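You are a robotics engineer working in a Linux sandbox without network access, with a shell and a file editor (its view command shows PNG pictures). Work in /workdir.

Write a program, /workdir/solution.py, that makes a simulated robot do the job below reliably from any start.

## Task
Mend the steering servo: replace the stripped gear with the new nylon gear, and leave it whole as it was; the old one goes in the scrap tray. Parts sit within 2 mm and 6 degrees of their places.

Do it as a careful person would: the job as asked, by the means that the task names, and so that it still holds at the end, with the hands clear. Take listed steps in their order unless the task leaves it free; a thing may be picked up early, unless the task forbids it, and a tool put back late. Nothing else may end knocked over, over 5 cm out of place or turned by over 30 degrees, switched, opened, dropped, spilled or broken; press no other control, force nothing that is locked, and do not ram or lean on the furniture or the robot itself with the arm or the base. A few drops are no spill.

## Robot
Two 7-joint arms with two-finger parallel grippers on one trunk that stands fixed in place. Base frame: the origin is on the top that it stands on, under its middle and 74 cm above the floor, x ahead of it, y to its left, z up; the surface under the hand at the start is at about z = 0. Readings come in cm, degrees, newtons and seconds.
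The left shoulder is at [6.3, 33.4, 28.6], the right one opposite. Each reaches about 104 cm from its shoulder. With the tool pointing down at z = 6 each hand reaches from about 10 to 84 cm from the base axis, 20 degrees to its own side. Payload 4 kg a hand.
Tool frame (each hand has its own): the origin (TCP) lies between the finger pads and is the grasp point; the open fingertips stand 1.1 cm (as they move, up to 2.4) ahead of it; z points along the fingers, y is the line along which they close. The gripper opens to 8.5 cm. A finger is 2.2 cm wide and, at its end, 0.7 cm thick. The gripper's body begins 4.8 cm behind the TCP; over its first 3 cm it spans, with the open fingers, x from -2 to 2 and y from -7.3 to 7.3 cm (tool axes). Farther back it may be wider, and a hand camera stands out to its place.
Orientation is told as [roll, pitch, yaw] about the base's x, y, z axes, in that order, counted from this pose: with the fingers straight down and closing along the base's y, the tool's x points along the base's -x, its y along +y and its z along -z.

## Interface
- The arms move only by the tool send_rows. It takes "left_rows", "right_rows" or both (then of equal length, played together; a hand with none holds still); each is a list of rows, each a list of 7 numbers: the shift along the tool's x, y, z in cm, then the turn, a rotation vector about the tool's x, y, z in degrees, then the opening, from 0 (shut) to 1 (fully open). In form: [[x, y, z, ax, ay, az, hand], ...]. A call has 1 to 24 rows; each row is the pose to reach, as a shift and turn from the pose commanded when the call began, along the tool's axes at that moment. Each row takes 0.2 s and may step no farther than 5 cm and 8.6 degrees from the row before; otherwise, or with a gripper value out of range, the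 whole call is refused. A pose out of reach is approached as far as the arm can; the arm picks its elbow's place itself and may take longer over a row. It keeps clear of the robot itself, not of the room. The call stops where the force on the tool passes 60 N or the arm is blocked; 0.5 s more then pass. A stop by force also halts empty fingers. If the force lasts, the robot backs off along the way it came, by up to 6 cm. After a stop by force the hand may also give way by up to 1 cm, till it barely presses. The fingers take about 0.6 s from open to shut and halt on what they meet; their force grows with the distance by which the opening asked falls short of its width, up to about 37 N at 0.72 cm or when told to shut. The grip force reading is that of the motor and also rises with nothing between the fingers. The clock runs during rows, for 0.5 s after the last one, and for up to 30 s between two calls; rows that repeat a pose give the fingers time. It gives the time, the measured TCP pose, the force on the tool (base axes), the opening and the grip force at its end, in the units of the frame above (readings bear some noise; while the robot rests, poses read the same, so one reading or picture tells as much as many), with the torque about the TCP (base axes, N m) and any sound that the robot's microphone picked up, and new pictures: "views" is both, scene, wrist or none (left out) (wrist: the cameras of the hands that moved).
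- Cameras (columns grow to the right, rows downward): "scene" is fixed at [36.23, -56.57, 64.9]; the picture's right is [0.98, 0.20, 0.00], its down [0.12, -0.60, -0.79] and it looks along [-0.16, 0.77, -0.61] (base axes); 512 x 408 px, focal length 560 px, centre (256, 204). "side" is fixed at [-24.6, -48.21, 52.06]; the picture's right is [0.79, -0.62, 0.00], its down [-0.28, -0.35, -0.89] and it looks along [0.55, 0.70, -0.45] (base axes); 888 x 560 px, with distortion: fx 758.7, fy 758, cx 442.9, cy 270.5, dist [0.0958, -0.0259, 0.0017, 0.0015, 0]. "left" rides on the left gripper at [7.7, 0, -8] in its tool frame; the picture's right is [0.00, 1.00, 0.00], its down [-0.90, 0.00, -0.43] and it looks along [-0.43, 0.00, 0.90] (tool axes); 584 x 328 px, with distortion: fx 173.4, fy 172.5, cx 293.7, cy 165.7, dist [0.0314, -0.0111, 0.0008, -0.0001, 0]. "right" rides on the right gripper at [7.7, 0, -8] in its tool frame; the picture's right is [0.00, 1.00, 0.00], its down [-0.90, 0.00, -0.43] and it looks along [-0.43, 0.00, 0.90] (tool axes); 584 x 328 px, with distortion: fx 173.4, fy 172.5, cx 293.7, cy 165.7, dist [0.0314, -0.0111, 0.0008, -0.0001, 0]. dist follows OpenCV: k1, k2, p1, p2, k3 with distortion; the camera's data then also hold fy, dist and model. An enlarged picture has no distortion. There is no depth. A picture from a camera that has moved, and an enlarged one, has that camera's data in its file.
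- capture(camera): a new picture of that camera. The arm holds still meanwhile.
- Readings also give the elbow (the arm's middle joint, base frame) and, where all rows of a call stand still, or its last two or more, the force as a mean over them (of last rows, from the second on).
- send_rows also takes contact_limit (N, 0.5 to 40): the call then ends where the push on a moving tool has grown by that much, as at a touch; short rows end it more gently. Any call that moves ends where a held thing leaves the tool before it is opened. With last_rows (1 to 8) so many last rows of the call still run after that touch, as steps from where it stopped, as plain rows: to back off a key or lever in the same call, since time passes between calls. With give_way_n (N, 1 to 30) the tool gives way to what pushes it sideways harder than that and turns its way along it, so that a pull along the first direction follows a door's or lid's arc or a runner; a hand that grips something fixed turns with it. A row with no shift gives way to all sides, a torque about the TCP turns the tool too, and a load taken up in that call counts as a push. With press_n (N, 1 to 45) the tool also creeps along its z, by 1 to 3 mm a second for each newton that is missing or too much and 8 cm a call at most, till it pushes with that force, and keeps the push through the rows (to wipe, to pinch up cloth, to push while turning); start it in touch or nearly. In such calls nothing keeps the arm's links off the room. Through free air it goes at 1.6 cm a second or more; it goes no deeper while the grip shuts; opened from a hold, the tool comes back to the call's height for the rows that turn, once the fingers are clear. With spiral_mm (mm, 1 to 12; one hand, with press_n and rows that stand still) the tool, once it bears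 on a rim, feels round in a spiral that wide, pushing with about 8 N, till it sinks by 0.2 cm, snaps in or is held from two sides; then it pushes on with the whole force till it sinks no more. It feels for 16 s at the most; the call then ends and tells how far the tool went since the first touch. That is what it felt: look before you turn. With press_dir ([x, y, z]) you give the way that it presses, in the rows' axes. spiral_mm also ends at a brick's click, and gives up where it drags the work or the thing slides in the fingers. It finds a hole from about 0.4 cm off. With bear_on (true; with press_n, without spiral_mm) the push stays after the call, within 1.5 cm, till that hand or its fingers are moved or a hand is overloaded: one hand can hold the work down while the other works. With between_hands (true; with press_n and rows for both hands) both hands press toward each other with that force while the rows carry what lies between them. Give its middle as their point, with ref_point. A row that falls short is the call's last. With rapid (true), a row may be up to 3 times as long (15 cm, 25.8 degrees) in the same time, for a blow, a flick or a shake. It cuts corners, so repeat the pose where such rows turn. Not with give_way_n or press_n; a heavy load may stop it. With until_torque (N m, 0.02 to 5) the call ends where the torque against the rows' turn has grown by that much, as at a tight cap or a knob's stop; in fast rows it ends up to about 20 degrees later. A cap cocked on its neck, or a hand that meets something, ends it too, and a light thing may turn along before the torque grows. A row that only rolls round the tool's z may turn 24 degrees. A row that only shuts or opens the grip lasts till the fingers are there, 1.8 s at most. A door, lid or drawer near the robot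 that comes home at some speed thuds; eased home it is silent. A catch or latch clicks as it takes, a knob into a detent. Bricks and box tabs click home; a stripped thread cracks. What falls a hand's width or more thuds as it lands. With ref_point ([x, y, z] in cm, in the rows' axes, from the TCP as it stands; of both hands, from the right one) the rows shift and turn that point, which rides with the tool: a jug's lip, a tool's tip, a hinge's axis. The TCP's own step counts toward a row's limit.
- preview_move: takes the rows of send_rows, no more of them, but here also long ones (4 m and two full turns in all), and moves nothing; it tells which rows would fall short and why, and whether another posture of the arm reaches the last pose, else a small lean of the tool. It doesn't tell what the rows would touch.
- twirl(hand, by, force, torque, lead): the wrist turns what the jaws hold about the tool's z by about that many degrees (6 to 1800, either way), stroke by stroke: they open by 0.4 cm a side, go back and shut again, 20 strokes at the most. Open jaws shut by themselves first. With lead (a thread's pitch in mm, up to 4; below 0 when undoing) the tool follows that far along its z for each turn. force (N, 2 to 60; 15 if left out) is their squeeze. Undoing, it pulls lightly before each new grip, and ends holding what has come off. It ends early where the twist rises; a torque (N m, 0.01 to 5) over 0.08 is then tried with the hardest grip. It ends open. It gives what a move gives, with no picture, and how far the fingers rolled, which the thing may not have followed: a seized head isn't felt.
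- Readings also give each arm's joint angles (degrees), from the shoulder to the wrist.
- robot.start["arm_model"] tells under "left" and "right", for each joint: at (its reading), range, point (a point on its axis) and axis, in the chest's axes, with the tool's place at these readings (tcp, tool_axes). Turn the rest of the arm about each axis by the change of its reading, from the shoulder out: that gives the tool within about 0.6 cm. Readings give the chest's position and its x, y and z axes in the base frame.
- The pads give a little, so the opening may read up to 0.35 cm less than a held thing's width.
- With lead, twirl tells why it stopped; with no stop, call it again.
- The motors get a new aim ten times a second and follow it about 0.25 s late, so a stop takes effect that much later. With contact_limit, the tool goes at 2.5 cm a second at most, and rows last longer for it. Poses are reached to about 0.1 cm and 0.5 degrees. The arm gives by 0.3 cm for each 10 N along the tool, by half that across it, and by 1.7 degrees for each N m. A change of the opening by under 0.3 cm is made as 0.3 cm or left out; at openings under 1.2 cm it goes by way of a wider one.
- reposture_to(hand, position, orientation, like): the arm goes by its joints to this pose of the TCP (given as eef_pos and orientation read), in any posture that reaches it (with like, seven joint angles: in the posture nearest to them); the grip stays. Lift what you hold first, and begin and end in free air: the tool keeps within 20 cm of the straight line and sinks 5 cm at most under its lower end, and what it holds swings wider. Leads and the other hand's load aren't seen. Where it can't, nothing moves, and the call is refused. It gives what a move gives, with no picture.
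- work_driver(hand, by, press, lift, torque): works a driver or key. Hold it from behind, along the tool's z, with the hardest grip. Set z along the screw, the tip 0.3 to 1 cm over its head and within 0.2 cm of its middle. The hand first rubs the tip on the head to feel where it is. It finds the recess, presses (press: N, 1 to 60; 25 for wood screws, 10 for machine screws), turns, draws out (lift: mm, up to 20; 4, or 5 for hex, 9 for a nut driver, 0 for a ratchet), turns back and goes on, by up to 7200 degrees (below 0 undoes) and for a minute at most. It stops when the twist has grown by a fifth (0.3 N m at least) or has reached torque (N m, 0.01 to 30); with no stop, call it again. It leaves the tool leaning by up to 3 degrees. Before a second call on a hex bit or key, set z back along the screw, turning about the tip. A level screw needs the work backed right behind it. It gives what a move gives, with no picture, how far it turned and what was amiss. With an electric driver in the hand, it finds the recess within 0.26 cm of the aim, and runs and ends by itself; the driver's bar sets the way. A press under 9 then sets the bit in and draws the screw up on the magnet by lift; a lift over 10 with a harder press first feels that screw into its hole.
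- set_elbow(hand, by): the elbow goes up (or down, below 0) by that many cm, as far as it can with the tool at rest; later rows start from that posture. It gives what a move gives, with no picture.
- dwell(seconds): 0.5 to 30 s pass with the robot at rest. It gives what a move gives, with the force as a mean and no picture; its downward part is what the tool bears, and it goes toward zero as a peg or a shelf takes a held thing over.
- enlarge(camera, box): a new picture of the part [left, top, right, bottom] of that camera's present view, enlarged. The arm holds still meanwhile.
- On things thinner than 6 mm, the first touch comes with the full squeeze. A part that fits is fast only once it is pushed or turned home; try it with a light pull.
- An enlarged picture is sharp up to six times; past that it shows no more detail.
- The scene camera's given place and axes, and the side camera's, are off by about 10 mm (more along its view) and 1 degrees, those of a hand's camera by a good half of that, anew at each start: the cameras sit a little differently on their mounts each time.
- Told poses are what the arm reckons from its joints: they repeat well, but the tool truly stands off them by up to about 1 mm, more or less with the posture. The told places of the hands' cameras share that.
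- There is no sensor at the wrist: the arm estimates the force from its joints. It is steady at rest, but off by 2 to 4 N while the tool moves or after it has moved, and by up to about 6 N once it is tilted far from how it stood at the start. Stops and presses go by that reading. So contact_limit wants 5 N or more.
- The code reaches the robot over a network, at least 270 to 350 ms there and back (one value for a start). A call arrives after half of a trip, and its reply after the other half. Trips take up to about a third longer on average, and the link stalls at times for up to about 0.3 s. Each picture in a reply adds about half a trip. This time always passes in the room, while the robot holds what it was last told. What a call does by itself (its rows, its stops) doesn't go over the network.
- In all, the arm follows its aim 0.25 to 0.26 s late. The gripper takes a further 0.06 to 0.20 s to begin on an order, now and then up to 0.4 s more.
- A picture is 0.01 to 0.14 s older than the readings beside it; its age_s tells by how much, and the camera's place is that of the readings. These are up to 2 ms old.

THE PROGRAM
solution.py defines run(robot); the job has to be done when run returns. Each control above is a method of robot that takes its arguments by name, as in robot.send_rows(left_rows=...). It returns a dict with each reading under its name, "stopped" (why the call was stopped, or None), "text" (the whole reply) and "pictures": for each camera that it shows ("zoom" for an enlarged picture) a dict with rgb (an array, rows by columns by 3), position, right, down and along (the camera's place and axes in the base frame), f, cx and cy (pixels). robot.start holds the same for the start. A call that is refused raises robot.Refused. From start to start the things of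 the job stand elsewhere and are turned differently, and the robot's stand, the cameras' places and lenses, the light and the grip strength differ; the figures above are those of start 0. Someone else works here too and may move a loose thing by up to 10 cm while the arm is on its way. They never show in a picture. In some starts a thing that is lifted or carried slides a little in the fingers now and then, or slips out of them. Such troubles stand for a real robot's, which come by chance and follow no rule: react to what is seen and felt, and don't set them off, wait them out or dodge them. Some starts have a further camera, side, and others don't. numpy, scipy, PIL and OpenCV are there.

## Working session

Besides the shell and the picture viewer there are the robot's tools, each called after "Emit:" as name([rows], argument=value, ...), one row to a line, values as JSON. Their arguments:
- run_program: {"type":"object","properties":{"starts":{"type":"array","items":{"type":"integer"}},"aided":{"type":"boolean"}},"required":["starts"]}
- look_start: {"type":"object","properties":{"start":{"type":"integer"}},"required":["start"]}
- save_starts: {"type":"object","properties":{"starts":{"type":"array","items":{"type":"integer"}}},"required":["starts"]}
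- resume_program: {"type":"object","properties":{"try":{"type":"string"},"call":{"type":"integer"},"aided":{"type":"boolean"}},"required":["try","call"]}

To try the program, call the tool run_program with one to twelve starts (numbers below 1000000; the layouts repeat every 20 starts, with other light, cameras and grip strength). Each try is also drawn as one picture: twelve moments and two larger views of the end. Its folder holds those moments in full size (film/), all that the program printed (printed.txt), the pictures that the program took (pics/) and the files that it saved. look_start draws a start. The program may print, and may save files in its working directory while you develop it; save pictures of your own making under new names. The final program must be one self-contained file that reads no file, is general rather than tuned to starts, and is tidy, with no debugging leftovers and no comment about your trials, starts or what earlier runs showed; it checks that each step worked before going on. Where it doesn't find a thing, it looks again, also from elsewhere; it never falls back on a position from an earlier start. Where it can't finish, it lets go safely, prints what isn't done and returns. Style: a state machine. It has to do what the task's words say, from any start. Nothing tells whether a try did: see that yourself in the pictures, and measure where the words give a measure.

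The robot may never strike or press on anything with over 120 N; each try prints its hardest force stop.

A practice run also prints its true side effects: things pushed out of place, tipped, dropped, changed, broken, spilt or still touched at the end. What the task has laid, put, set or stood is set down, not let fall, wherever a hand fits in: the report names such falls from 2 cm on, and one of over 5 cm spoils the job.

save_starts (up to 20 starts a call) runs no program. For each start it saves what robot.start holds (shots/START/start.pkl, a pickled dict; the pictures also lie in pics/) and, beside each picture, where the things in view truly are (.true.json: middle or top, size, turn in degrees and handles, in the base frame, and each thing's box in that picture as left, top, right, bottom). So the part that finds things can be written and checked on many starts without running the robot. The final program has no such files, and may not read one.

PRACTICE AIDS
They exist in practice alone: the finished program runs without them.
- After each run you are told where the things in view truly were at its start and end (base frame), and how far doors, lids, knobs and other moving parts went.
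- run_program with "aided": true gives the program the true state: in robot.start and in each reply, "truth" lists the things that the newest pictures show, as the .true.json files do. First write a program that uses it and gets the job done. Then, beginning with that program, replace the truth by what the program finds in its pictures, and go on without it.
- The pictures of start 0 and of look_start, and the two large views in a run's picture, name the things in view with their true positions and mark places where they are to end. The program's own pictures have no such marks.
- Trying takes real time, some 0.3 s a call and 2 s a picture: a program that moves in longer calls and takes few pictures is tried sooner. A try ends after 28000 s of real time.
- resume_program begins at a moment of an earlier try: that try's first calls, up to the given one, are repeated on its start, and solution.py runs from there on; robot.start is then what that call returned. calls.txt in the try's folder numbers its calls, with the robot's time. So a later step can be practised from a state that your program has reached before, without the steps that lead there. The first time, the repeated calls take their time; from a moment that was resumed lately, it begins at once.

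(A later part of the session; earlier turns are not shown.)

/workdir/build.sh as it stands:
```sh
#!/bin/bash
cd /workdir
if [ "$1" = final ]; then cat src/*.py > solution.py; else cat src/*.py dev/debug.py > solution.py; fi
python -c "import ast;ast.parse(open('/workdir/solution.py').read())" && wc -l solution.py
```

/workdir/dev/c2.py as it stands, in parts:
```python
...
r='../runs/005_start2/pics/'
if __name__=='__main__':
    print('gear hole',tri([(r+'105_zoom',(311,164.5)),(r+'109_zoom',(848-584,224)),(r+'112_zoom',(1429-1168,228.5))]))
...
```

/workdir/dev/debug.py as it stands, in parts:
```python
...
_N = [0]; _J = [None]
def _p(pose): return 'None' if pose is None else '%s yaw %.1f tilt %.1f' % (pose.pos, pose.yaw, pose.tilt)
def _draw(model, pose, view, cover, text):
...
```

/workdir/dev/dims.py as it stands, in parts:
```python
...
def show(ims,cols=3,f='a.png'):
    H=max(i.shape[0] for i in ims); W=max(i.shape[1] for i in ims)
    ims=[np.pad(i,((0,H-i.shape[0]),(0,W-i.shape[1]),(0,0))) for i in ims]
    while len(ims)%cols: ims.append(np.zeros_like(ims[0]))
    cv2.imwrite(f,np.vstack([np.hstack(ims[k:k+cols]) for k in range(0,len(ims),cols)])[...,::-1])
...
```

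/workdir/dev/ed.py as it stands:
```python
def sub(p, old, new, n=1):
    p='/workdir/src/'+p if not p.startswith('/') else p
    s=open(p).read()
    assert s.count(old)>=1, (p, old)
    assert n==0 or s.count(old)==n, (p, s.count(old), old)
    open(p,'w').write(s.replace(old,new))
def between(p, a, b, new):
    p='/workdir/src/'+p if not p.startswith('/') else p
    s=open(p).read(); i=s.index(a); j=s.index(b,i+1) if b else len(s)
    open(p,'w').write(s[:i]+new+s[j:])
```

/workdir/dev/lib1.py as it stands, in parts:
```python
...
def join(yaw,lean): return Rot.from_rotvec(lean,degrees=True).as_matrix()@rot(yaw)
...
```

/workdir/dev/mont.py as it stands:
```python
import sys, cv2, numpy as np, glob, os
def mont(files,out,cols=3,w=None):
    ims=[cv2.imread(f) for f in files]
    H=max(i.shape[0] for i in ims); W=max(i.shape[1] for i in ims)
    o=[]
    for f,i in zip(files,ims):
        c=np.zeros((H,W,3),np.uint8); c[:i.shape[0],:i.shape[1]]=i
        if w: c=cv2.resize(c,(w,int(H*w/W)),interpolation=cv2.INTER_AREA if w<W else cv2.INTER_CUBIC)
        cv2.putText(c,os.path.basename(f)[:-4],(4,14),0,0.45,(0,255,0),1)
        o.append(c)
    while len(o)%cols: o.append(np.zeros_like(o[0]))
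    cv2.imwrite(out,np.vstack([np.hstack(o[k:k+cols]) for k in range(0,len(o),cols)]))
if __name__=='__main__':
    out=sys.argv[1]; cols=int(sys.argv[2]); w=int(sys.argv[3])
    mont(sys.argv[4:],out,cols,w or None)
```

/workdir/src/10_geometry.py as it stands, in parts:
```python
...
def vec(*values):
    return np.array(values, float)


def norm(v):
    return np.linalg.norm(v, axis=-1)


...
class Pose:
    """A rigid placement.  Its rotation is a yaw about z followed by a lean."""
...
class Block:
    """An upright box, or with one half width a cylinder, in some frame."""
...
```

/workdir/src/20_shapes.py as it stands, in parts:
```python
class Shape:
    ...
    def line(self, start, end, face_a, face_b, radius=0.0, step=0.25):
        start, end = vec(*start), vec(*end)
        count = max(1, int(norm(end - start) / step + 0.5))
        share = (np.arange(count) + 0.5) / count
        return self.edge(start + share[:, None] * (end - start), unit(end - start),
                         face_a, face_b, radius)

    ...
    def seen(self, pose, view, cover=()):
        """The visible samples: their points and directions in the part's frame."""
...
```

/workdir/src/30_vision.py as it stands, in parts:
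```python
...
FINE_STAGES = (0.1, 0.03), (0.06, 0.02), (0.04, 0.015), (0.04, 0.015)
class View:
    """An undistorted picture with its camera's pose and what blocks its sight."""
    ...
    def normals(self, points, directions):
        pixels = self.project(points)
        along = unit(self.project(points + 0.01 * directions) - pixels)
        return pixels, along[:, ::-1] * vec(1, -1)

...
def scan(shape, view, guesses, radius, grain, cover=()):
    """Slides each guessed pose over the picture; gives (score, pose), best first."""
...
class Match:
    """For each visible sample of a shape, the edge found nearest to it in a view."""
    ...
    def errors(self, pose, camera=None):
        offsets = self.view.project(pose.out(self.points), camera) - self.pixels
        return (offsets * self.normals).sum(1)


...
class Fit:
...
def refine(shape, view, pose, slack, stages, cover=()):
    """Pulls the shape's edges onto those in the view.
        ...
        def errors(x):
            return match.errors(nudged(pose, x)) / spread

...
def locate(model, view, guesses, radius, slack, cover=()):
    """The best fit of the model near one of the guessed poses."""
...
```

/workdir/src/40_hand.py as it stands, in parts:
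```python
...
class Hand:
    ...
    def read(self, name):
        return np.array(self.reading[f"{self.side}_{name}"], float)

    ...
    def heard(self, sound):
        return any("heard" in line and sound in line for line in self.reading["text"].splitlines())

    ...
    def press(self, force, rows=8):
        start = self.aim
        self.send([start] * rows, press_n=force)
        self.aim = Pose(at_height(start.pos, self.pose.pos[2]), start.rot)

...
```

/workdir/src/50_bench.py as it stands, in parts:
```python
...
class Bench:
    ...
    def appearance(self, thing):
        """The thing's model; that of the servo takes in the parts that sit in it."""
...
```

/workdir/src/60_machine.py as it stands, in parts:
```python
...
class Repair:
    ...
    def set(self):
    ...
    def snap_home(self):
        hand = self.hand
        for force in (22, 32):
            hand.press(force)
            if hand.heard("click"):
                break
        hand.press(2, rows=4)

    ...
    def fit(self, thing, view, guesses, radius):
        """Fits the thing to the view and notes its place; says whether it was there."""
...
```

Emit:
run_program(starts=[2])

```text
start 2: the program ran to its end; ended at 457 s after 314 calls; force stops 0; side effects: none; picture: runs/012_start2/film.png
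truly, at the start (base frame, cm): steering servo middle [39.9, 14.8, 4.2], turned -132.0 degrees; nylon gear middle [30.4, 4.8, 1.9], turned 139.0 degrees; gear cover middle [40.0, 14.9, 6.5], turned -132.0 degrees; blue servo horn middle [38.7, 13.5, 8.5], turned -132.0 degrees; scrap tray top [23.0, -3.4, 1.5], turned -162.0 degrees; leaflet middle [49.5, -11.4, 13.3], turned -137.0 degrees; teal club t-shirt middle [69.5, 43.9, 4.3], its own corners (two of the hem, then the upper outer ends) [[77.9, 53.2, 0.9], [69.2, 41.3, 0.2], [69.0, 58.2, 0.3], [79.7, 45.3, 0.1]], the middle of its top edge [58.3, 36.7, 1.1], 13% lying open; scrap tray middle [23.0, -3.4, 2.4], turned -162.0 degrees; repair board middle [36.0, 10.3, 1.4], turned -129.0 degrees
truly, at the end (base frame, cm): steering servo middle [39.8, 14.7, 4.2], turned -132.0 degrees; nylon gear middle [39.8, 14.7, 6.3], turned 168.0 degrees; gear cover middle [39.9, 14.9, 6.5], turned -132.0 degrees; blue servo horn middle [38.7, 13.5, 8.5], turned -132.0 degrees; stripped gear middle [23.2, -3.5, 2.3], turned -74.0 degrees; scrap tray top [23.0, -3.4, 1.5], turned -162.0 degrees; repair board middle [36.0, 10.3, 1.4], turned -129.0 degrees; leaflet middle [49.5, -11.4, 13.3], turned -137.0 degrees; scrap tray middle [23.0, -3.4, 2.4], turned -162.0 degrees
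: 2} at [39.93 14.89  7.7 ] err [0.02 0.18 0.  ] F [2.3 1.2 1.2] w 3.48 
 403.5 CHECK right gear cover -> servo
      L072 n=1 share 0.77 [39.7  14.65  1.1 ] yaw -131.9 tilt 0.0 (0.1s)
      L073 n=1 share 0.82 [39.81 14.81  5.16] yaw -131.8 tilt 1.1 (0.1s)
         gear cover in servo: [-0.21 -0.    4.08] yaw 0.1 tilt 0.0 
 405.1 PLAN right servo horn -> servo
      grasp [37.21  1.97  3.8 ] yaw -132.3 tilt 0.0 berth [38.56 13.39  7.89] yaw -132.0 tilt 0.0 goal [38.56 13.39 10.59] yaw 168.1 tilt 0.0 (1.0s)
 405.1 APPROACH right servo horn -> servo
      L074 n=1 share 0.90 [37.24  2.    1.05] yaw -72.1 tilt 1.2 (0.1s)
      L075 n=1 share 0.92 [37.22  2.05  1.13] yaw -72.2 tilt 0.1 (0.1s)
 415.2 GRASP right servo horn -> servo
      send {'contact_limit': 6.0} at [37.21  2.08  3.82] err [0.   0.03 0.02] F [-0.4 -1.2  2. ] w 3.67 
 425.6 CARRY right servo horn -> servo
      L076 n=1 share 0.71 [39.75 14.68  1.1 ] yaw -131.9 tilt 0.0 (0.1s)
      L077 n=1 share 0.89 [38.5  13.38 11.36] yaw -132.4 tilt 0.5 (0.1s)
         servo horn in hand: [-0.06  0.08 -2.59] yaw 59.3 tilt 0.3 [ 0.19  0.29 -0.  ]
 428.3 SET right servo horn -> servo
      L078 n=1 share 0.87 [38.55 13.45  9.35] yaw -132.0 tilt 0.4 (0.1s)
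         servo horn in hand: [-0.03  0.06 -2.61] yaw 59.1 tilt 0.4 [ 0.13  0.34 -0.  ]
      send {'contact_limit': 6.0} at [38.66 13.5  10.55] err [0.05 0.03 0.65] F [ 0.8 -0.8  4. ] w 2.55 ["stopped in row 17 (right hand): the force on the tool changed by as much as was asked; the commanded pose now lies on the row's line, as far along as the tool got"]
 440.3 CHECK right servo horn -> servo
      L079 n=1 share 0.76 [39.74 14.64  1.1 ] yaw -131.9 tilt 0.0 (0.1s)
      L080 n=1 share 0.92 [38.63 13.38  7.9 ] yaw -131.9 tilt 1.1 (0.1s)
         servo horn in servo: [ 1.68 -0.01  6.79] yaw -0.2 tilt 0.0 
 441.6 INSPECT right None -> None
      L081 n=1 share 0.82 [23.14 -3.38  1.17] yaw 17.4 tilt 2.0 (0.1s)
      L082 n=1 share 0.68 [23.14 -3.55  1.4 ] yaw -60.4 tilt 0.3 (0.1s)
         stripped gear in scrap tray: [-0.15 -0.11 -0.06] yaw -77.7 tilt 2.0 
      L083 n=1 share 0.79 [39.71 14.67  1.1 ] yaw -131.9 tilt 0.0 (0.1s)
      L084 n=1 share 0.85 [39.86 14.8   5.23] yaw -131.9 tilt 0.4 (0.1s)
         gear cover in servo: [-0.18  0.    4.08] yaw -0.0 tilt 0.0 
      L085 n=1 share 0.90 [38.59 13.39  7.88] yaw -132.0 tilt 0.8 (0.1s)
         servo horn in servo: [1.7  0.   6.79] yaw -0.2 tilt 0.0 
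 453.0 FINISH right None -> None
The servo is mended.
```

```bash
cd /workdir && cat > dev/show.sh <<'E'
#!/bin/bash
# show.sh RUN [from] [to]: compact log
f=$(ls -d /workdir/runs/$1_*)/printed.txt
sed -e 's/"stopped in row \([0-9]*\) (\(.*\) hand): the force on the tool changed.*got"/touch r\1/' -e "s/{'contact_limit': \(.*\)} at/cl\1 at/" -e 's/ ([0-9.]*s)$//' -e 's/^   */ /' $f | awk -v a=${2:-0} -v b=${3:-99999} '{ if ($2 ~ /^[A-Z]+$/ && $1+0==$1) t=$1; if (t>=a && t<=b) print }' | cut -c1-220
E
chmod +x dev/show.sh; dev/show.sh 012 170 404
```

```text
 171.3 PLAN right output gear -> peg
 grasp [26.16  3.54 14.1 ] yaw -112.6 tilt 0.4 berth [26.23  3.91  1.6 ] yaw -112.6 tilt 0.0 goal [26.15  3.54  4.63] yaw -112.6 tilt 0.4
 171.3 CARRY right output gear -> peg
 L025 n=1 share 0.85 [26.2   3.94  1.1 ] yaw 13.8 tilt 0.0
 L026 n=1 share 0.79 [26.26  4.01 11.02] yaw -112.7 tilt 0.3
 output gear in hand: [-0.37 -0.04 -2.99] yaw -0.1 tilt 0.4 [ 0.43 -0.08  0.  ]
 173.0 SET right output gear -> peg
 L027 n=1 share 0.77 [26.25  3.86  3.21] yaw -112.2 tilt 0.3
 output gear in hand: [-0.4  -0.01 -2.99] yaw -0.1 tilt 0.6 [ 0.6  -0.04  0.  ]
 send cl6.0 at [26.08  3.57  4.65] err [-0.03  0.01  0.66] F [-0.5 -1.5  3.9] w 2.24 [touch r17]
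 186.1 CHECK right output gear -> peg
 L028 n=1 share 0.87 [26.17  3.92  1.67] yaw -112.3 tilt 0.1
 output gear in peg: [-0.05 -0.05  0.5 ] yaw -112.3 tilt 0.0 
 187.9 PLAN right stripped gear -> scrap tray
 grasp [39.47 14.36  8.11] yaw -132.5 tilt 0.0 berth [22.91 -3.34  1.3 ] yaw -72.5 tilt 0.0 goal [23.03 -3.72  3.91] yaw -72.5 tilt 0.0
 187.9 APPROACH right stripped gear -> scrap tray
 L029 n=1 share 0.73 [39.73 14.63  1.1 ] yaw -132.3 tilt 0.0
 L030 n=1 share 0.69 [39.74 14.65  5.46] yaw -118.6 tilt 0.1
 stripped gear in servo: [-0.04 -0.01  4.4 ] yaw 13.7 tilt 0.0 
 192.7 PLAN right stripped gear -> scrap tray
 grasp [39.49 14.37  8.11] yaw -132.3 tilt 0.0 berth [22.91 -3.34  1.3 ] yaw -58.6 tilt 0.0 goal [23.04 -3.72  3.91] yaw -72.3 tilt 0.0
 192.7 APPROACH right stripped gear -> scrap tray
 L031 n=1 share 0.74 [39.74 14.64  1.1 ] yaw -132.3 tilt 0.0
 L032 n=1 share 0.69 [39.75 14.65  5.46] yaw -118.6 tilt 0.2
 stripped gear in servo: [-0.04 -0.    4.4 ] yaw 13.7 tilt 0.0 
 196.9 GRASP right stripped gear -> scrap tray
 send cl6.0 at [39.54 14.34  8.05] err [ 0.04 -0.03 -0.04] F [ 0.9 -0.7  1.4] w 3.43 
 208.3 CARRY right stripped gear -> scrap tray
 L033 n=1 share 0.72 [22.91 -3.64  0.9 ] yaw 18.7 tilt 4.1
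 L034 n=1 share 0.76 [22.8  -3.32 11.3 ] yaw -58.9 tilt 0.6
 stripped gear in hand: [-0.4  -0.09 -2.7 ] yaw 13.4 tilt 0.3 [ 0.02  0.28 -0.  ]
 212.5 PLAN right stripped gear -> scrap tray
 grasp [23.   -3.69 14.  ] yaw -72.3 tilt 0.4 berth [22.89 -3.62  1.3 ] yaw -58.9 tilt 0.0 goal [23.09 -3.96  4.01] yaw -72.3 tilt 0.3
 212.5 CARRY right stripped gear -> scrap tray
 L035 n=1 share 0.68 [23.07 -3.53  0.95] yaw 17.1 tilt 3.1
 L036 n=1 share 0.78 [22.88 -3.53 11.32] yaw -58.9 tilt 0.2
 stripped gear in hand: [-0.43 -0.07 -2.71] yaw 13.4 tilt 0.3 [-0.01  0.32  0.  ]
 215.4 SET right stripped gear -> scrap tray
 L037 n=1 share 0.77 [23.05 -3.6   4.37] yaw -60.4 tilt 2.7
 stripped gear in hand: [-0.43 -0.08 -2.66] yaw 13.5 tilt 0.3 [ 0.07  0.31 -0.  ]
 send cl6.0 at [23.43 -3.91  4.48] err [ 0.01 -0.05 -0.02] F [ 0.3 -0.9  2.1] w 2.29 
 send cl6.0 at [23.41 -3.85  4.13] err [-0.01  0.01  0.73] F [-0.7 -1.8  4.3] w 2.29 [touch r7]
 229.2 CHECK right stripped gear -> scrap tray
 L038 n=1 share 0.72 [23.06 -3.54  1.01] yaw 17.3 tilt 2.8
 L039 n=1 share 0.74 [23.15 -3.55  1.43] yaw -60.4 tilt 0.5
 stripped gear in scrap tray: [ 0.06 -0.19  0.08] yaw -77.9 tilt 2.8 
 230.9 PLAN right nylon gear -> servo
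 grasp [29.99  4.62  3.71] yaw -161.4 tilt 0.0 berth [39.74 14.64  5.5 ] yaw 31.4 tilt 0.0 goal [39.47 14.34  8.11] yaw -132.3 tilt 0.0
 230.9 APPROACH right nylon gear -> servo
 L040 n=1 share 0.86 [30.44  4.76  1.13] yaw 2.4 tilt 0.2
 L041 n=1 share 0.88 [30.41  4.8   1.09] yaw 2.3 tilt 0.1
 239.8 GRASP right nylon gear -> servo
 send cl6.0 at [30.08  4.68  3.71] err [0.05 0.01 0.  ] F [-0.6 -0.9  1.5] w 3.43 
 251.1 CARRY right nylon gear -> servo
 L042 n=1 share 0.70 [39.75 14.62  1.1 ] yaw -132.2 tilt 0.0
 L043 n=1 share 0.78 [39.83 14.69 11.35] yaw 31.7 tilt 2.0
 nylon gear in hand: [-0.33  0.04 -2.65] yaw 164.1 tilt 1.8 [ 1.76 -0.13  0.  ]
 254.4 SET right nylon gear -> servo
 L044 n=1 share 0.78 [39.73 14.64  7.83] yaw 31.7 tilt 0.2
 nylon gear in hand: [-0.32 -0.   -2.66] yaw 164.0 tilt 1.7 [ 1.73 -0.17  0.  ]
 send cl6.0 at [39.55 14.34  8.12] err [-0.03  0.02  0.57] F [ 0.3 -0.3  1.3] w 2.29 [touch r5]
 269.3 CHECK right nylon gear -> servo
 L045 n=1 share 0.69 [39.74 14.62  1.1 ] yaw -132.4 tilt 0.0
 L046 n=1 share 0.85 [39.78 14.68  5.53] yaw 31.7 tilt 0.1
 nylon gear in servo: [-0.06 -0.01  4.4 ] yaw 164.1 tilt 0.0 
 270.7 PLAN right output gear -> servo
 grasp [25.98  3.53  4.67] yaw -116.0 tilt 0.0 berth [38.59 13.36  5.5 ] yaw -128.7 tilt 0.0 goal [38.32 13.07  8.57] yaw -132.4 tilt 0.0
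 270.7 APPROACH right output gear -> servo
 L047 n=1 share 0.88 [26.19  3.93  1.72] yaw -112.3 tilt 0.2
 output gear in peg: [-0.04 -0.05  0.5 ] yaw -112.3 tilt 0.0 
 L048 n=1 share 0.89 [26.14  3.93  1.7 ] yaw -112.3 tilt 0.1
 output gear in peg: [-0.09 -0.05  0.5 ] yaw -112.4 tilt 0.0 
 278.3 GRASP right output gear -> servo
 send cl6.0 at [25.97  3.61  4.65] err [ 0.04  0.09 -0.02] F [ 0.3 -0.6  1.1] w 3.43 
 289.7 CARRY right output gear -> servo
 L049 n=1 share 0.66 [39.71 14.61  1.1 ] yaw -132.3 tilt 0.0
 L050 n=1 share 0.75 [38.73 13.47 11.07] yaw -129.7 tilt 1.0
 output gear in hand: [-0.44  0.01 -2.95] yaw 2.9 tilt 1.0 [ 0.93  0.29 -0.  ]
 292.0 SET right output gear -> servo
 L051 n=1 share 0.75 [38.57 13.37  7.46] yaw -128.7 tilt 0.3
 output gear in hand: [-0.45 -0.   -2.96] yaw 2.8 tilt 0.9 [ 0.9   0.29 -0.  ]
 send cl6.0 at [38.33 13.05  8.46] err [0.02 0.04 0.6 ] F [-0.1 -0.8  2.5] w 2.29 [touch r20]
 305.6 CHECK right output gear -> servo
 L052 n=1 share 0.66 [39.73 14.58  1.1 ] yaw -132.2 tilt 0.0
 L053 n=1 share 0.86 [38.6  13.37  5.53] yaw -128.7 tilt 0.1
 output gear in servo: [ 1.66 -0.03  4.4 ] yaw 3.5 tilt 0.0 
 307.0 PLAN right gear cover -> servo
 grasp [48.56 20.5   3.9 ] yaw -132.5 tilt 0.0 berth [39.87 14.73  5.18] yaw -132.2 tilt 0.0 goal [39.87 14.73  7.98] yaw -132.2 tilt 0.0
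 307.0 APPROACH right gear cover -> servo
 L054 n=1 share 0.89 [48.58 20.55  1.14] yaw -132.4 tilt 0.6
 L055 n=1 share 0.93 [48.54 20.55  1.13] yaw -132.5 tilt 0.3
 314.6 GRASP right gear cover -> servo
 send cl6.0 at [48.5  20.55  3.88] err [-0.02  0.01 -0.02] F [ 0.1 -0.6  1.9] w 4.64 
 326.9 CARRY right gear cover -> servo
 L056 n=1 share 0.36 [39.91 14.76  1.1 ] yaw -132.1 tilt 0.0
 L057 n=60 share 0.55 [39.79 14.63  1.1 ] yaw 47.8 tilt 0.0
 L058 n=1 share 0.74 [37.79 12.49 11.17] yaw -131.9 tilt 0.5
 gear cover in hand: [ 0.03 -0.01 -2.87] yaw 0.1 tilt 0.4 [ 0.16 -0.35  0.  ]
 329.0 PLAN right gear cover -> servo
 grasp [37.81 12.51 14.04] yaw -132.0 tilt 0.2 berth [39.65 14.48  5.18] yaw 47.8 tilt 0.0 goal [39.63 14.49  8.05] yaw 47.7 tilt 0.4
 329.0 CARRY right gear cover -> servo
 L059 n=1 share 0.41 [39.7  14.59  1.1 ] yaw 47.8 tilt 0.0
 L060 n=60 share 0.69 [39.7  14.59  1.1 ] yaw -132.2 tilt 0.0
 L061 n=1 share 0.82 [41.58 16.56 11.16] yaw 47.7 tilt 0.5
 gear cover in hand: [-0.17 -0.04 -2.83] yaw 0.1 tilt 0.1 [-0.05 -0.11  0.  ]
 338.8 PLAN right gear cover -> servo
 grasp [41.67 16.74 13.99] yaw 47.6 tilt 0.5 berth [39.83 14.74  5.18] yaw -132.2 tilt 0.0 goal [39.74 14.58  8.01] yaw -132.3 tilt 0.1
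 338.8 CARRY right gear cover -> servo
 L062 n=1 share 0.35 [39.91 14.77  1.1 ] yaw -132.2 tilt 0.0
 L063 n=60 share 0.55 [39.78 14.62  1.1 ] yaw 47.8 tilt 0.0
 L064 n=1 share 0.76 [37.66 12.35 11.17] yaw -132.3 tilt 0.1
 gear cover in hand: [-0.01 -0.03 -2.87] yaw -0.3 tilt 0.3 [ 0.02 -0.32  0.  ]
 347.4 PLAN right gear cover -> servo
 grasp [37.67 12.32 14.04] yaw -132.0 tilt 0.2 berth [39.64 14.47  5.18] yaw 47.8 tilt 0.0 goal [39.64 14.51  8.05] yaw 48.1 tilt 0.3
 347.4 CARRY right gear cover -> servo
 L065 n=1 share 0.40 [39.7  14.57  1.1 ] yaw 47.8 tilt 0.0
 L066 n=60 share 0.41 [39.7  14.57  1.1 ] yaw 47.7 tilt 0.0
CARRY: the servo is not where it was
 357.1 RECOVER right gear cover -> servo
 359.6 SEARCH right servo -> servo
 L067 n=60 share 0.38 [39.68 14.64  1.1 ] yaw 48.0 tilt 0.0
 L068 n=60 share 0.64 [39.66 14.61  1.1 ] yaw -132.1 tilt 0.0
 372.9 PLAN right gear cover -> servo
 grasp [38.02 16.73 19.99] yaw -2.1 tilt 0.2 berth [39.8  14.76  5.18] yaw -132.1 tilt 0.0 goal [39.8  14.72  8.05] yaw -131.8 tilt 0.3
 372.9 CARRY right gear cover -> servo
 L069 n=1 share 0.65 [39.74 14.61  1.1 ] yaw -131.8 tilt 0.0
 L070 n=1 share 0.79 [37.76 12.46 11.16] yaw -131.5 tilt 0.2
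 gear cover in hand: [ 0.03 -0.03 -2.83] yaw 0.1 tilt 0.3 [ 0.14 -0.32  0.  ]
 380.0 SET right gear cover -> servo
 L071 n=1 share 0.85 [39.89 14.71  9.4 ] yaw -132.1 tilt 0.8
 gear cover in hand: [ 0.01 -0.01 -2.81] yaw -0.0 tilt 0.9 [ 0.79 -0.34  0.  ]
 send cl6.0 at [39.88 14.78  8.42] err [-0.03  0.07  1.04] F [ 0.9 -1.   3.9] w 3.48 [touch r16]
 send {'press_n': 22} at [39.86 14.84  7.94] err [-0.05  0.13 -0.48] F [-4.9 -7.8 22.2] w 3.48 
 send {'press_n': 32} at [39.93 14.88  7.7 ] err [ 0.02  0.17 -0.24] F [-6.1 -9.  29.6] w 3.48 ['heard: snap']
 send {'press_n': 2} at [39.93 14.89  7.7 ] err [0.02 0.18 0.  ] F [2.3 1.2 1.2] w 3.48 
 403.5 CHECK right gear cover -> servo
 L072 n=1 share 0.77 [39.7  14.65  1.1 ] yaw -131.9 tilt 0.0
 L073 n=1 share 0.82 [39.81 14.81  5.16] yaw -131.8 tilt 1.1
 gear cover in servo: [-0.21 -0.    4.08] yaw 0.1 tilt 0.0 
```

View /workdir/runs/012_start2/film.png

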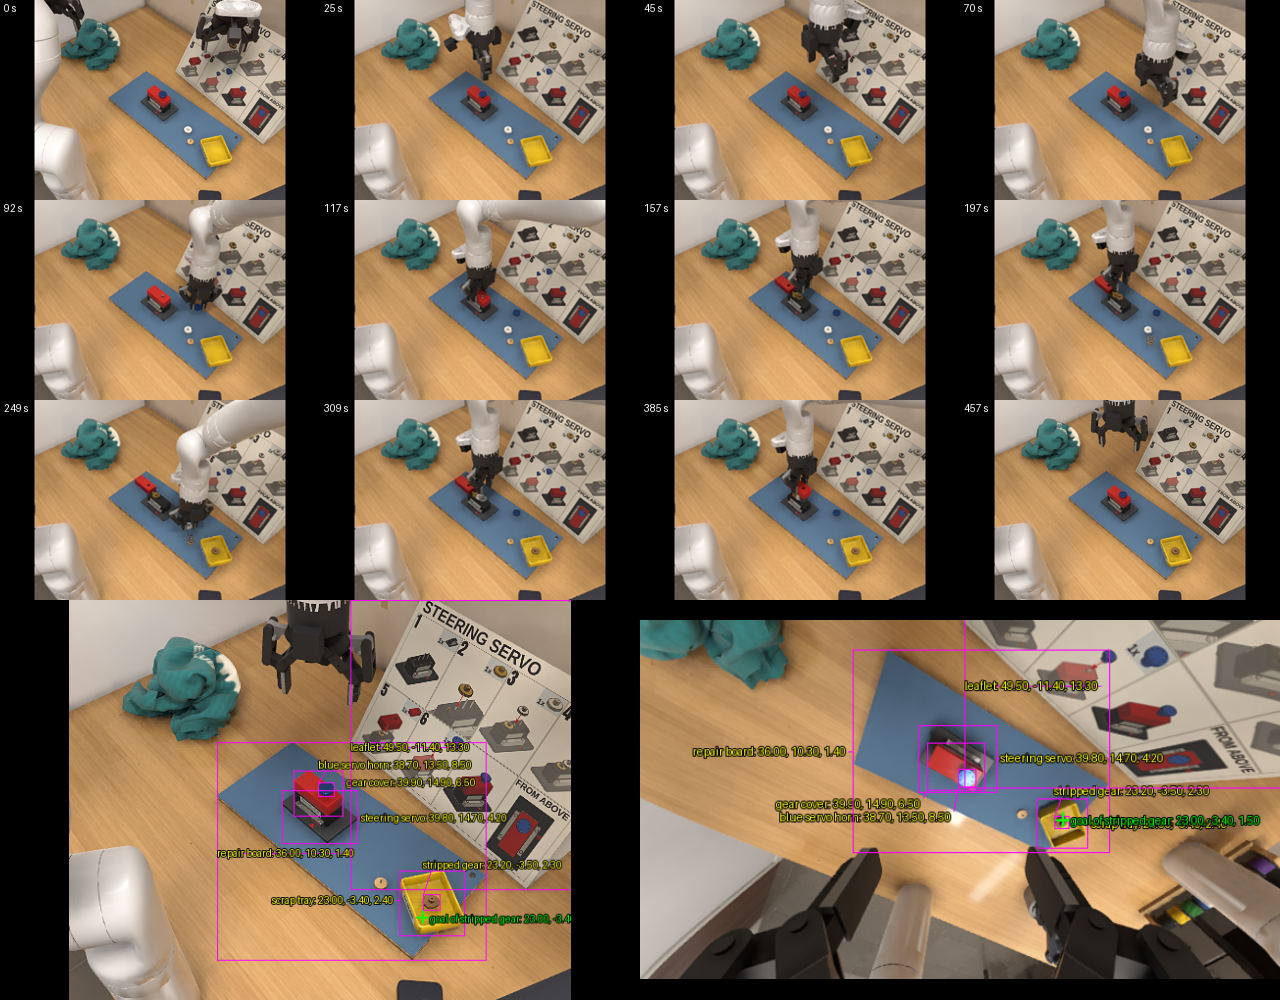

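```bash
cd /workdir/runs/012_start2 && python ../../dev/mont.py /tmp/m.png 3 584 L056.jpg L057.jpg L069.jpg L071.jpg L052.jpg L082.jpg
```

```text
(no output)
```

View /tmp/m.png

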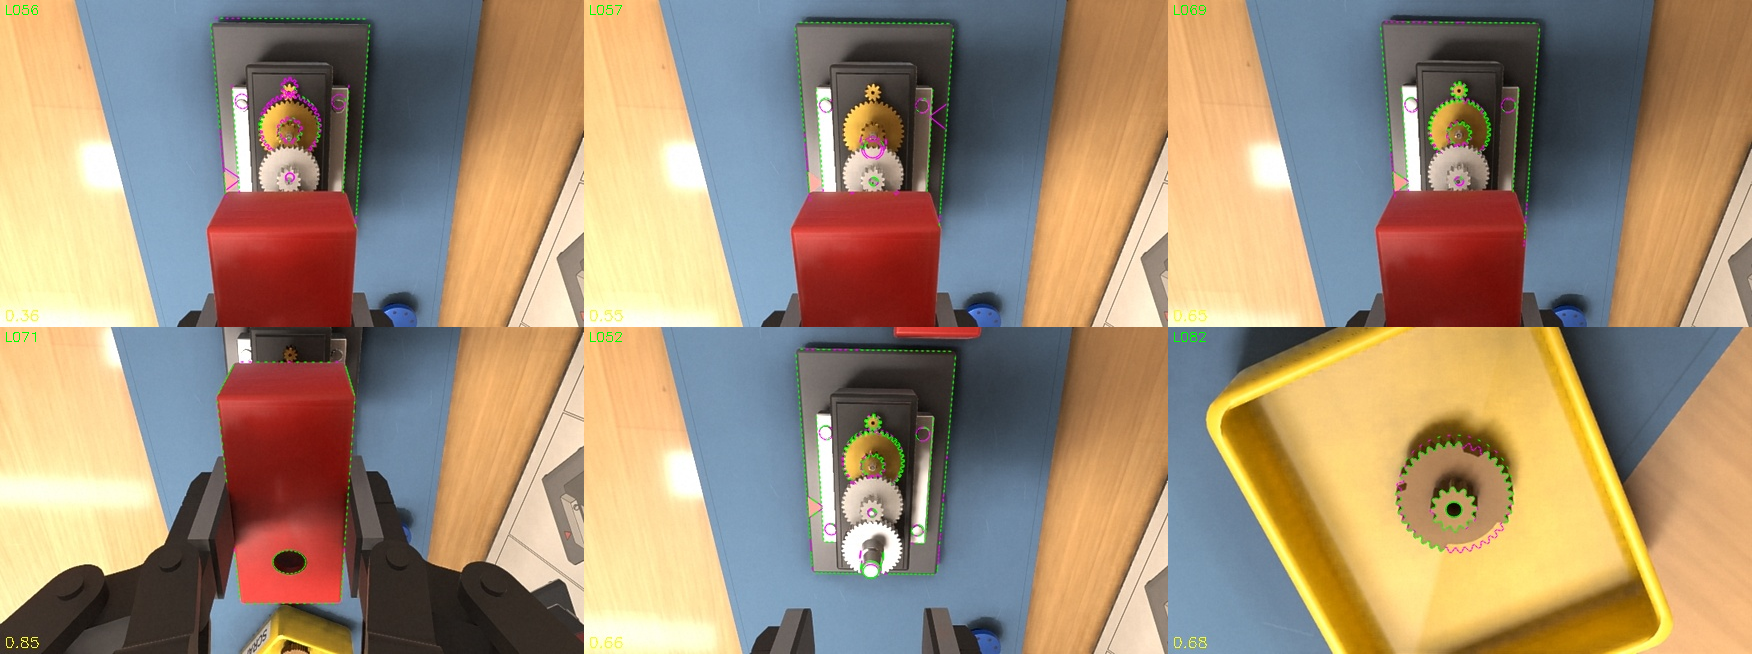

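```bash
cd /workdir && cat > dev/rp.py <<'E'
import glob,pickle,json,sys,time
exec(''.join(open(f).read() for f in sorted(glob.glob('/workdir/src/*.py'))))
np.set_printoptions(precision=2,suppress=True,linewidth=200)
def P(t): return Pose(*t) if t is not None else None
def _p(pose): return 'None' if pose is None else '%s yaw %.1f tilt %.1f' % (pose.pos, pose.yaw, pose.tilt)
def BL(c):
    out=[]
    for f,bs in c:
        L=[]
        for r,h,ce in bs:
            b=Block(1.0,0,1); b.round,b.half,b.centre=r,h,ce; L.append(b)
        out.append((P(f),L))
    return out
B=Bench()
def load(fn):
    d=pickle.load(open(fn,'rb'))
    told=P(d['told'])
    v=View(dict(rgb=cv2.imdecode(d['rgb'],1),position=told.pos,right=told.rot[:,0],down=told.rot[:,1],along=told.rot[:,2],f=d['f'],cx=d['centre'][0]+.5,cy=d['centre'][1]+.5),cover=BL(d['vcover']))
    v.pose=P(d['pose'])
    for p in B.parts:
        p.host,p.place=(B.servo,p.home) if p.name in d['seated'] else (None,None)
    th=next(t for t in B.things if t.name==d['name'])
    d.update(view=v,thing=th,model=B.appearance(th),guesses=[P(g) for g in d['guesses']],cover=BL(d['cover']),result=P(d['result']))
    return d
def draw(model, pose, view, cover, text, k=1):
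    im = cv2.resize(view.rgb,None,fx=k,fy=k,interpolation=cv2.INTER_CUBIC)
    if pose is not None:
        p, d, idx = model.detail.seen(pose, view, cover); m = Match(model.detail, pose, view, 0.04, 0.015, cover)
        ok = set(m.index[np.abs(m.errors(pose)) < 1.2]) if len(m.index) else set()
        if len(p):
            px, n = view.normals(pose.out(p), d @ pose.rot.T); px=(px+.5)*k-.5
            for q, nn, i in zip(px, n, idx):
                t = vec(nn[1], -nn[0]) * 1.2*k
                cv2.line(im, tuple(((q - t) * 16).astype(int)), tuple(((q + t) * 16).astype(int)), (0, 255, 0) if i in ok else (255, 0, 255), 1, cv2.LINE_AA, 4)
    cv2.putText(im, text, (4, im.shape[0]-7), 0, 0.5, (255, 255, 0), 1)
    return im
if __name__=='__main__':
    for fn in sys.argv[1:]:
        d=load(fn); t=time.time(); f=locate(d['model'],d['view'],d['guesses'],d['radius'],d['slack'],d['cover'])
        dd = 9 if f.pose is None or d['result'] is None else norm(f.pose.pos-d['result'].pos)
        if len(sys.argv)<12 or dd>0.05 or abs(f.share-d['share'])>0.06: print(fn[-22:],d['name'],'n',len(d['guesses']),'was %.2f'%d['share'],_p(d['result']),'| now %.2f'%f.share,_p(f.pose),'%.1fs'%(time.time()-t))
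E
python - <<'E'
import sys; sys.path.insert(0,'/workdir/dev')
from ed import *
between('30_vision.py','def locate(','def solve_mount','''def locate(model, view, guesses, radius, slack, cover=()):
    """The best fit of the model near one of the guessed poses."""
    grain, fits = max(0.09, 0.04 * model.radius), [Fit()]
    stages = (4 * grain, grain), (2 * grain, grain), (0.15, 0.08)
    found = [pose for _, pose in scan(model.outline, view, guesses, radius, grain, cover)]
    found = found[:3] + [pose for pose in found[3:] if pose.tilt < 1][:2]
    found = [refine(model.outline, view, pose, slack, stages, cover).pose for pose in found]
    spins = np.unique(np.linspace(-0.5, 0.5, 21) * model.period * model.round)
    for pose in found + guesses * (len(guesses) == 1):
        spun = [pose.spun(spin) for spin in spins]
        for _, start in scan(model.detail, view, spun, max(0.35, 3 * grain), 0.03, cover)[:1]:
            fits.append(refine(model.detail, view, start, slack, FINE_STAGES, cover))
    return max(fits, key=lambda fit: fit.merit)


''')
E
python dev/rp.py runs/012_start2/L0*.pkl
```

```text
ns/012_start2/L035.pkl scrap tray n 1 was 0.68 [23.07 -3.53  0.95] yaw 17.1 tilt 3.1 | now 0.77 [22.9  -3.61  0.93] yaw 18.7 tilt 4.0 0.1s
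ns/012_start2/L056.pkl servo n 1 was 0.36 [39.91 14.76  1.1 ] yaw -132.1 tilt 0.0 | now 0.68 [39.75 14.61  1.1 ] yaw -132.1 tilt 0.0 0.1s
ns/012_start2/L057.pkl servo n 60 was 0.55 [39.79 14.63  1.1 ] yaw 47.8 tilt 0.0 | now 0.68 [39.75 14.61  1.1 ] yaw -132.1 tilt 0.0 0.4s
ns/012_start2/L059.pkl servo n 1 was 0.41 [39.7  14.59  1.1 ] yaw 47.8 tilt 0.0 | now 0.42 [39.78 14.68  1.1 ] yaw 47.8 tilt 0.0 0.1s
ns/012_start2/L062.pkl servo n 1 was 0.35 [39.91 14.77  1.1 ] yaw -132.2 tilt 0.0 | now 0.71 [39.75 14.6   1.1 ] yaw -131.9 tilt 0.0 0.1s
ns/012_start2/L063.pkl servo n 60 was 0.55 [39.78 14.62  1.1 ] yaw 47.8 tilt 0.0 | now 0.71 [39.75 14.6   1.1 ] yaw -131.9 tilt 0.0 0.4s
```

```bash
cd /workdir && python - <<'E'
import sys; sys.path.insert(0,'/workdir/dev')
from ed import *
sub('60_machine.py','''        for force in (22, 32):
            hand.press(force)
            if hand.heard("click"):
                break''','''        for force in (24, 32, 40):
            hand.press(force)
            if hand.heard("snap"):
                break''')
E
./build.sh
```

```text
1576 solution.py
```

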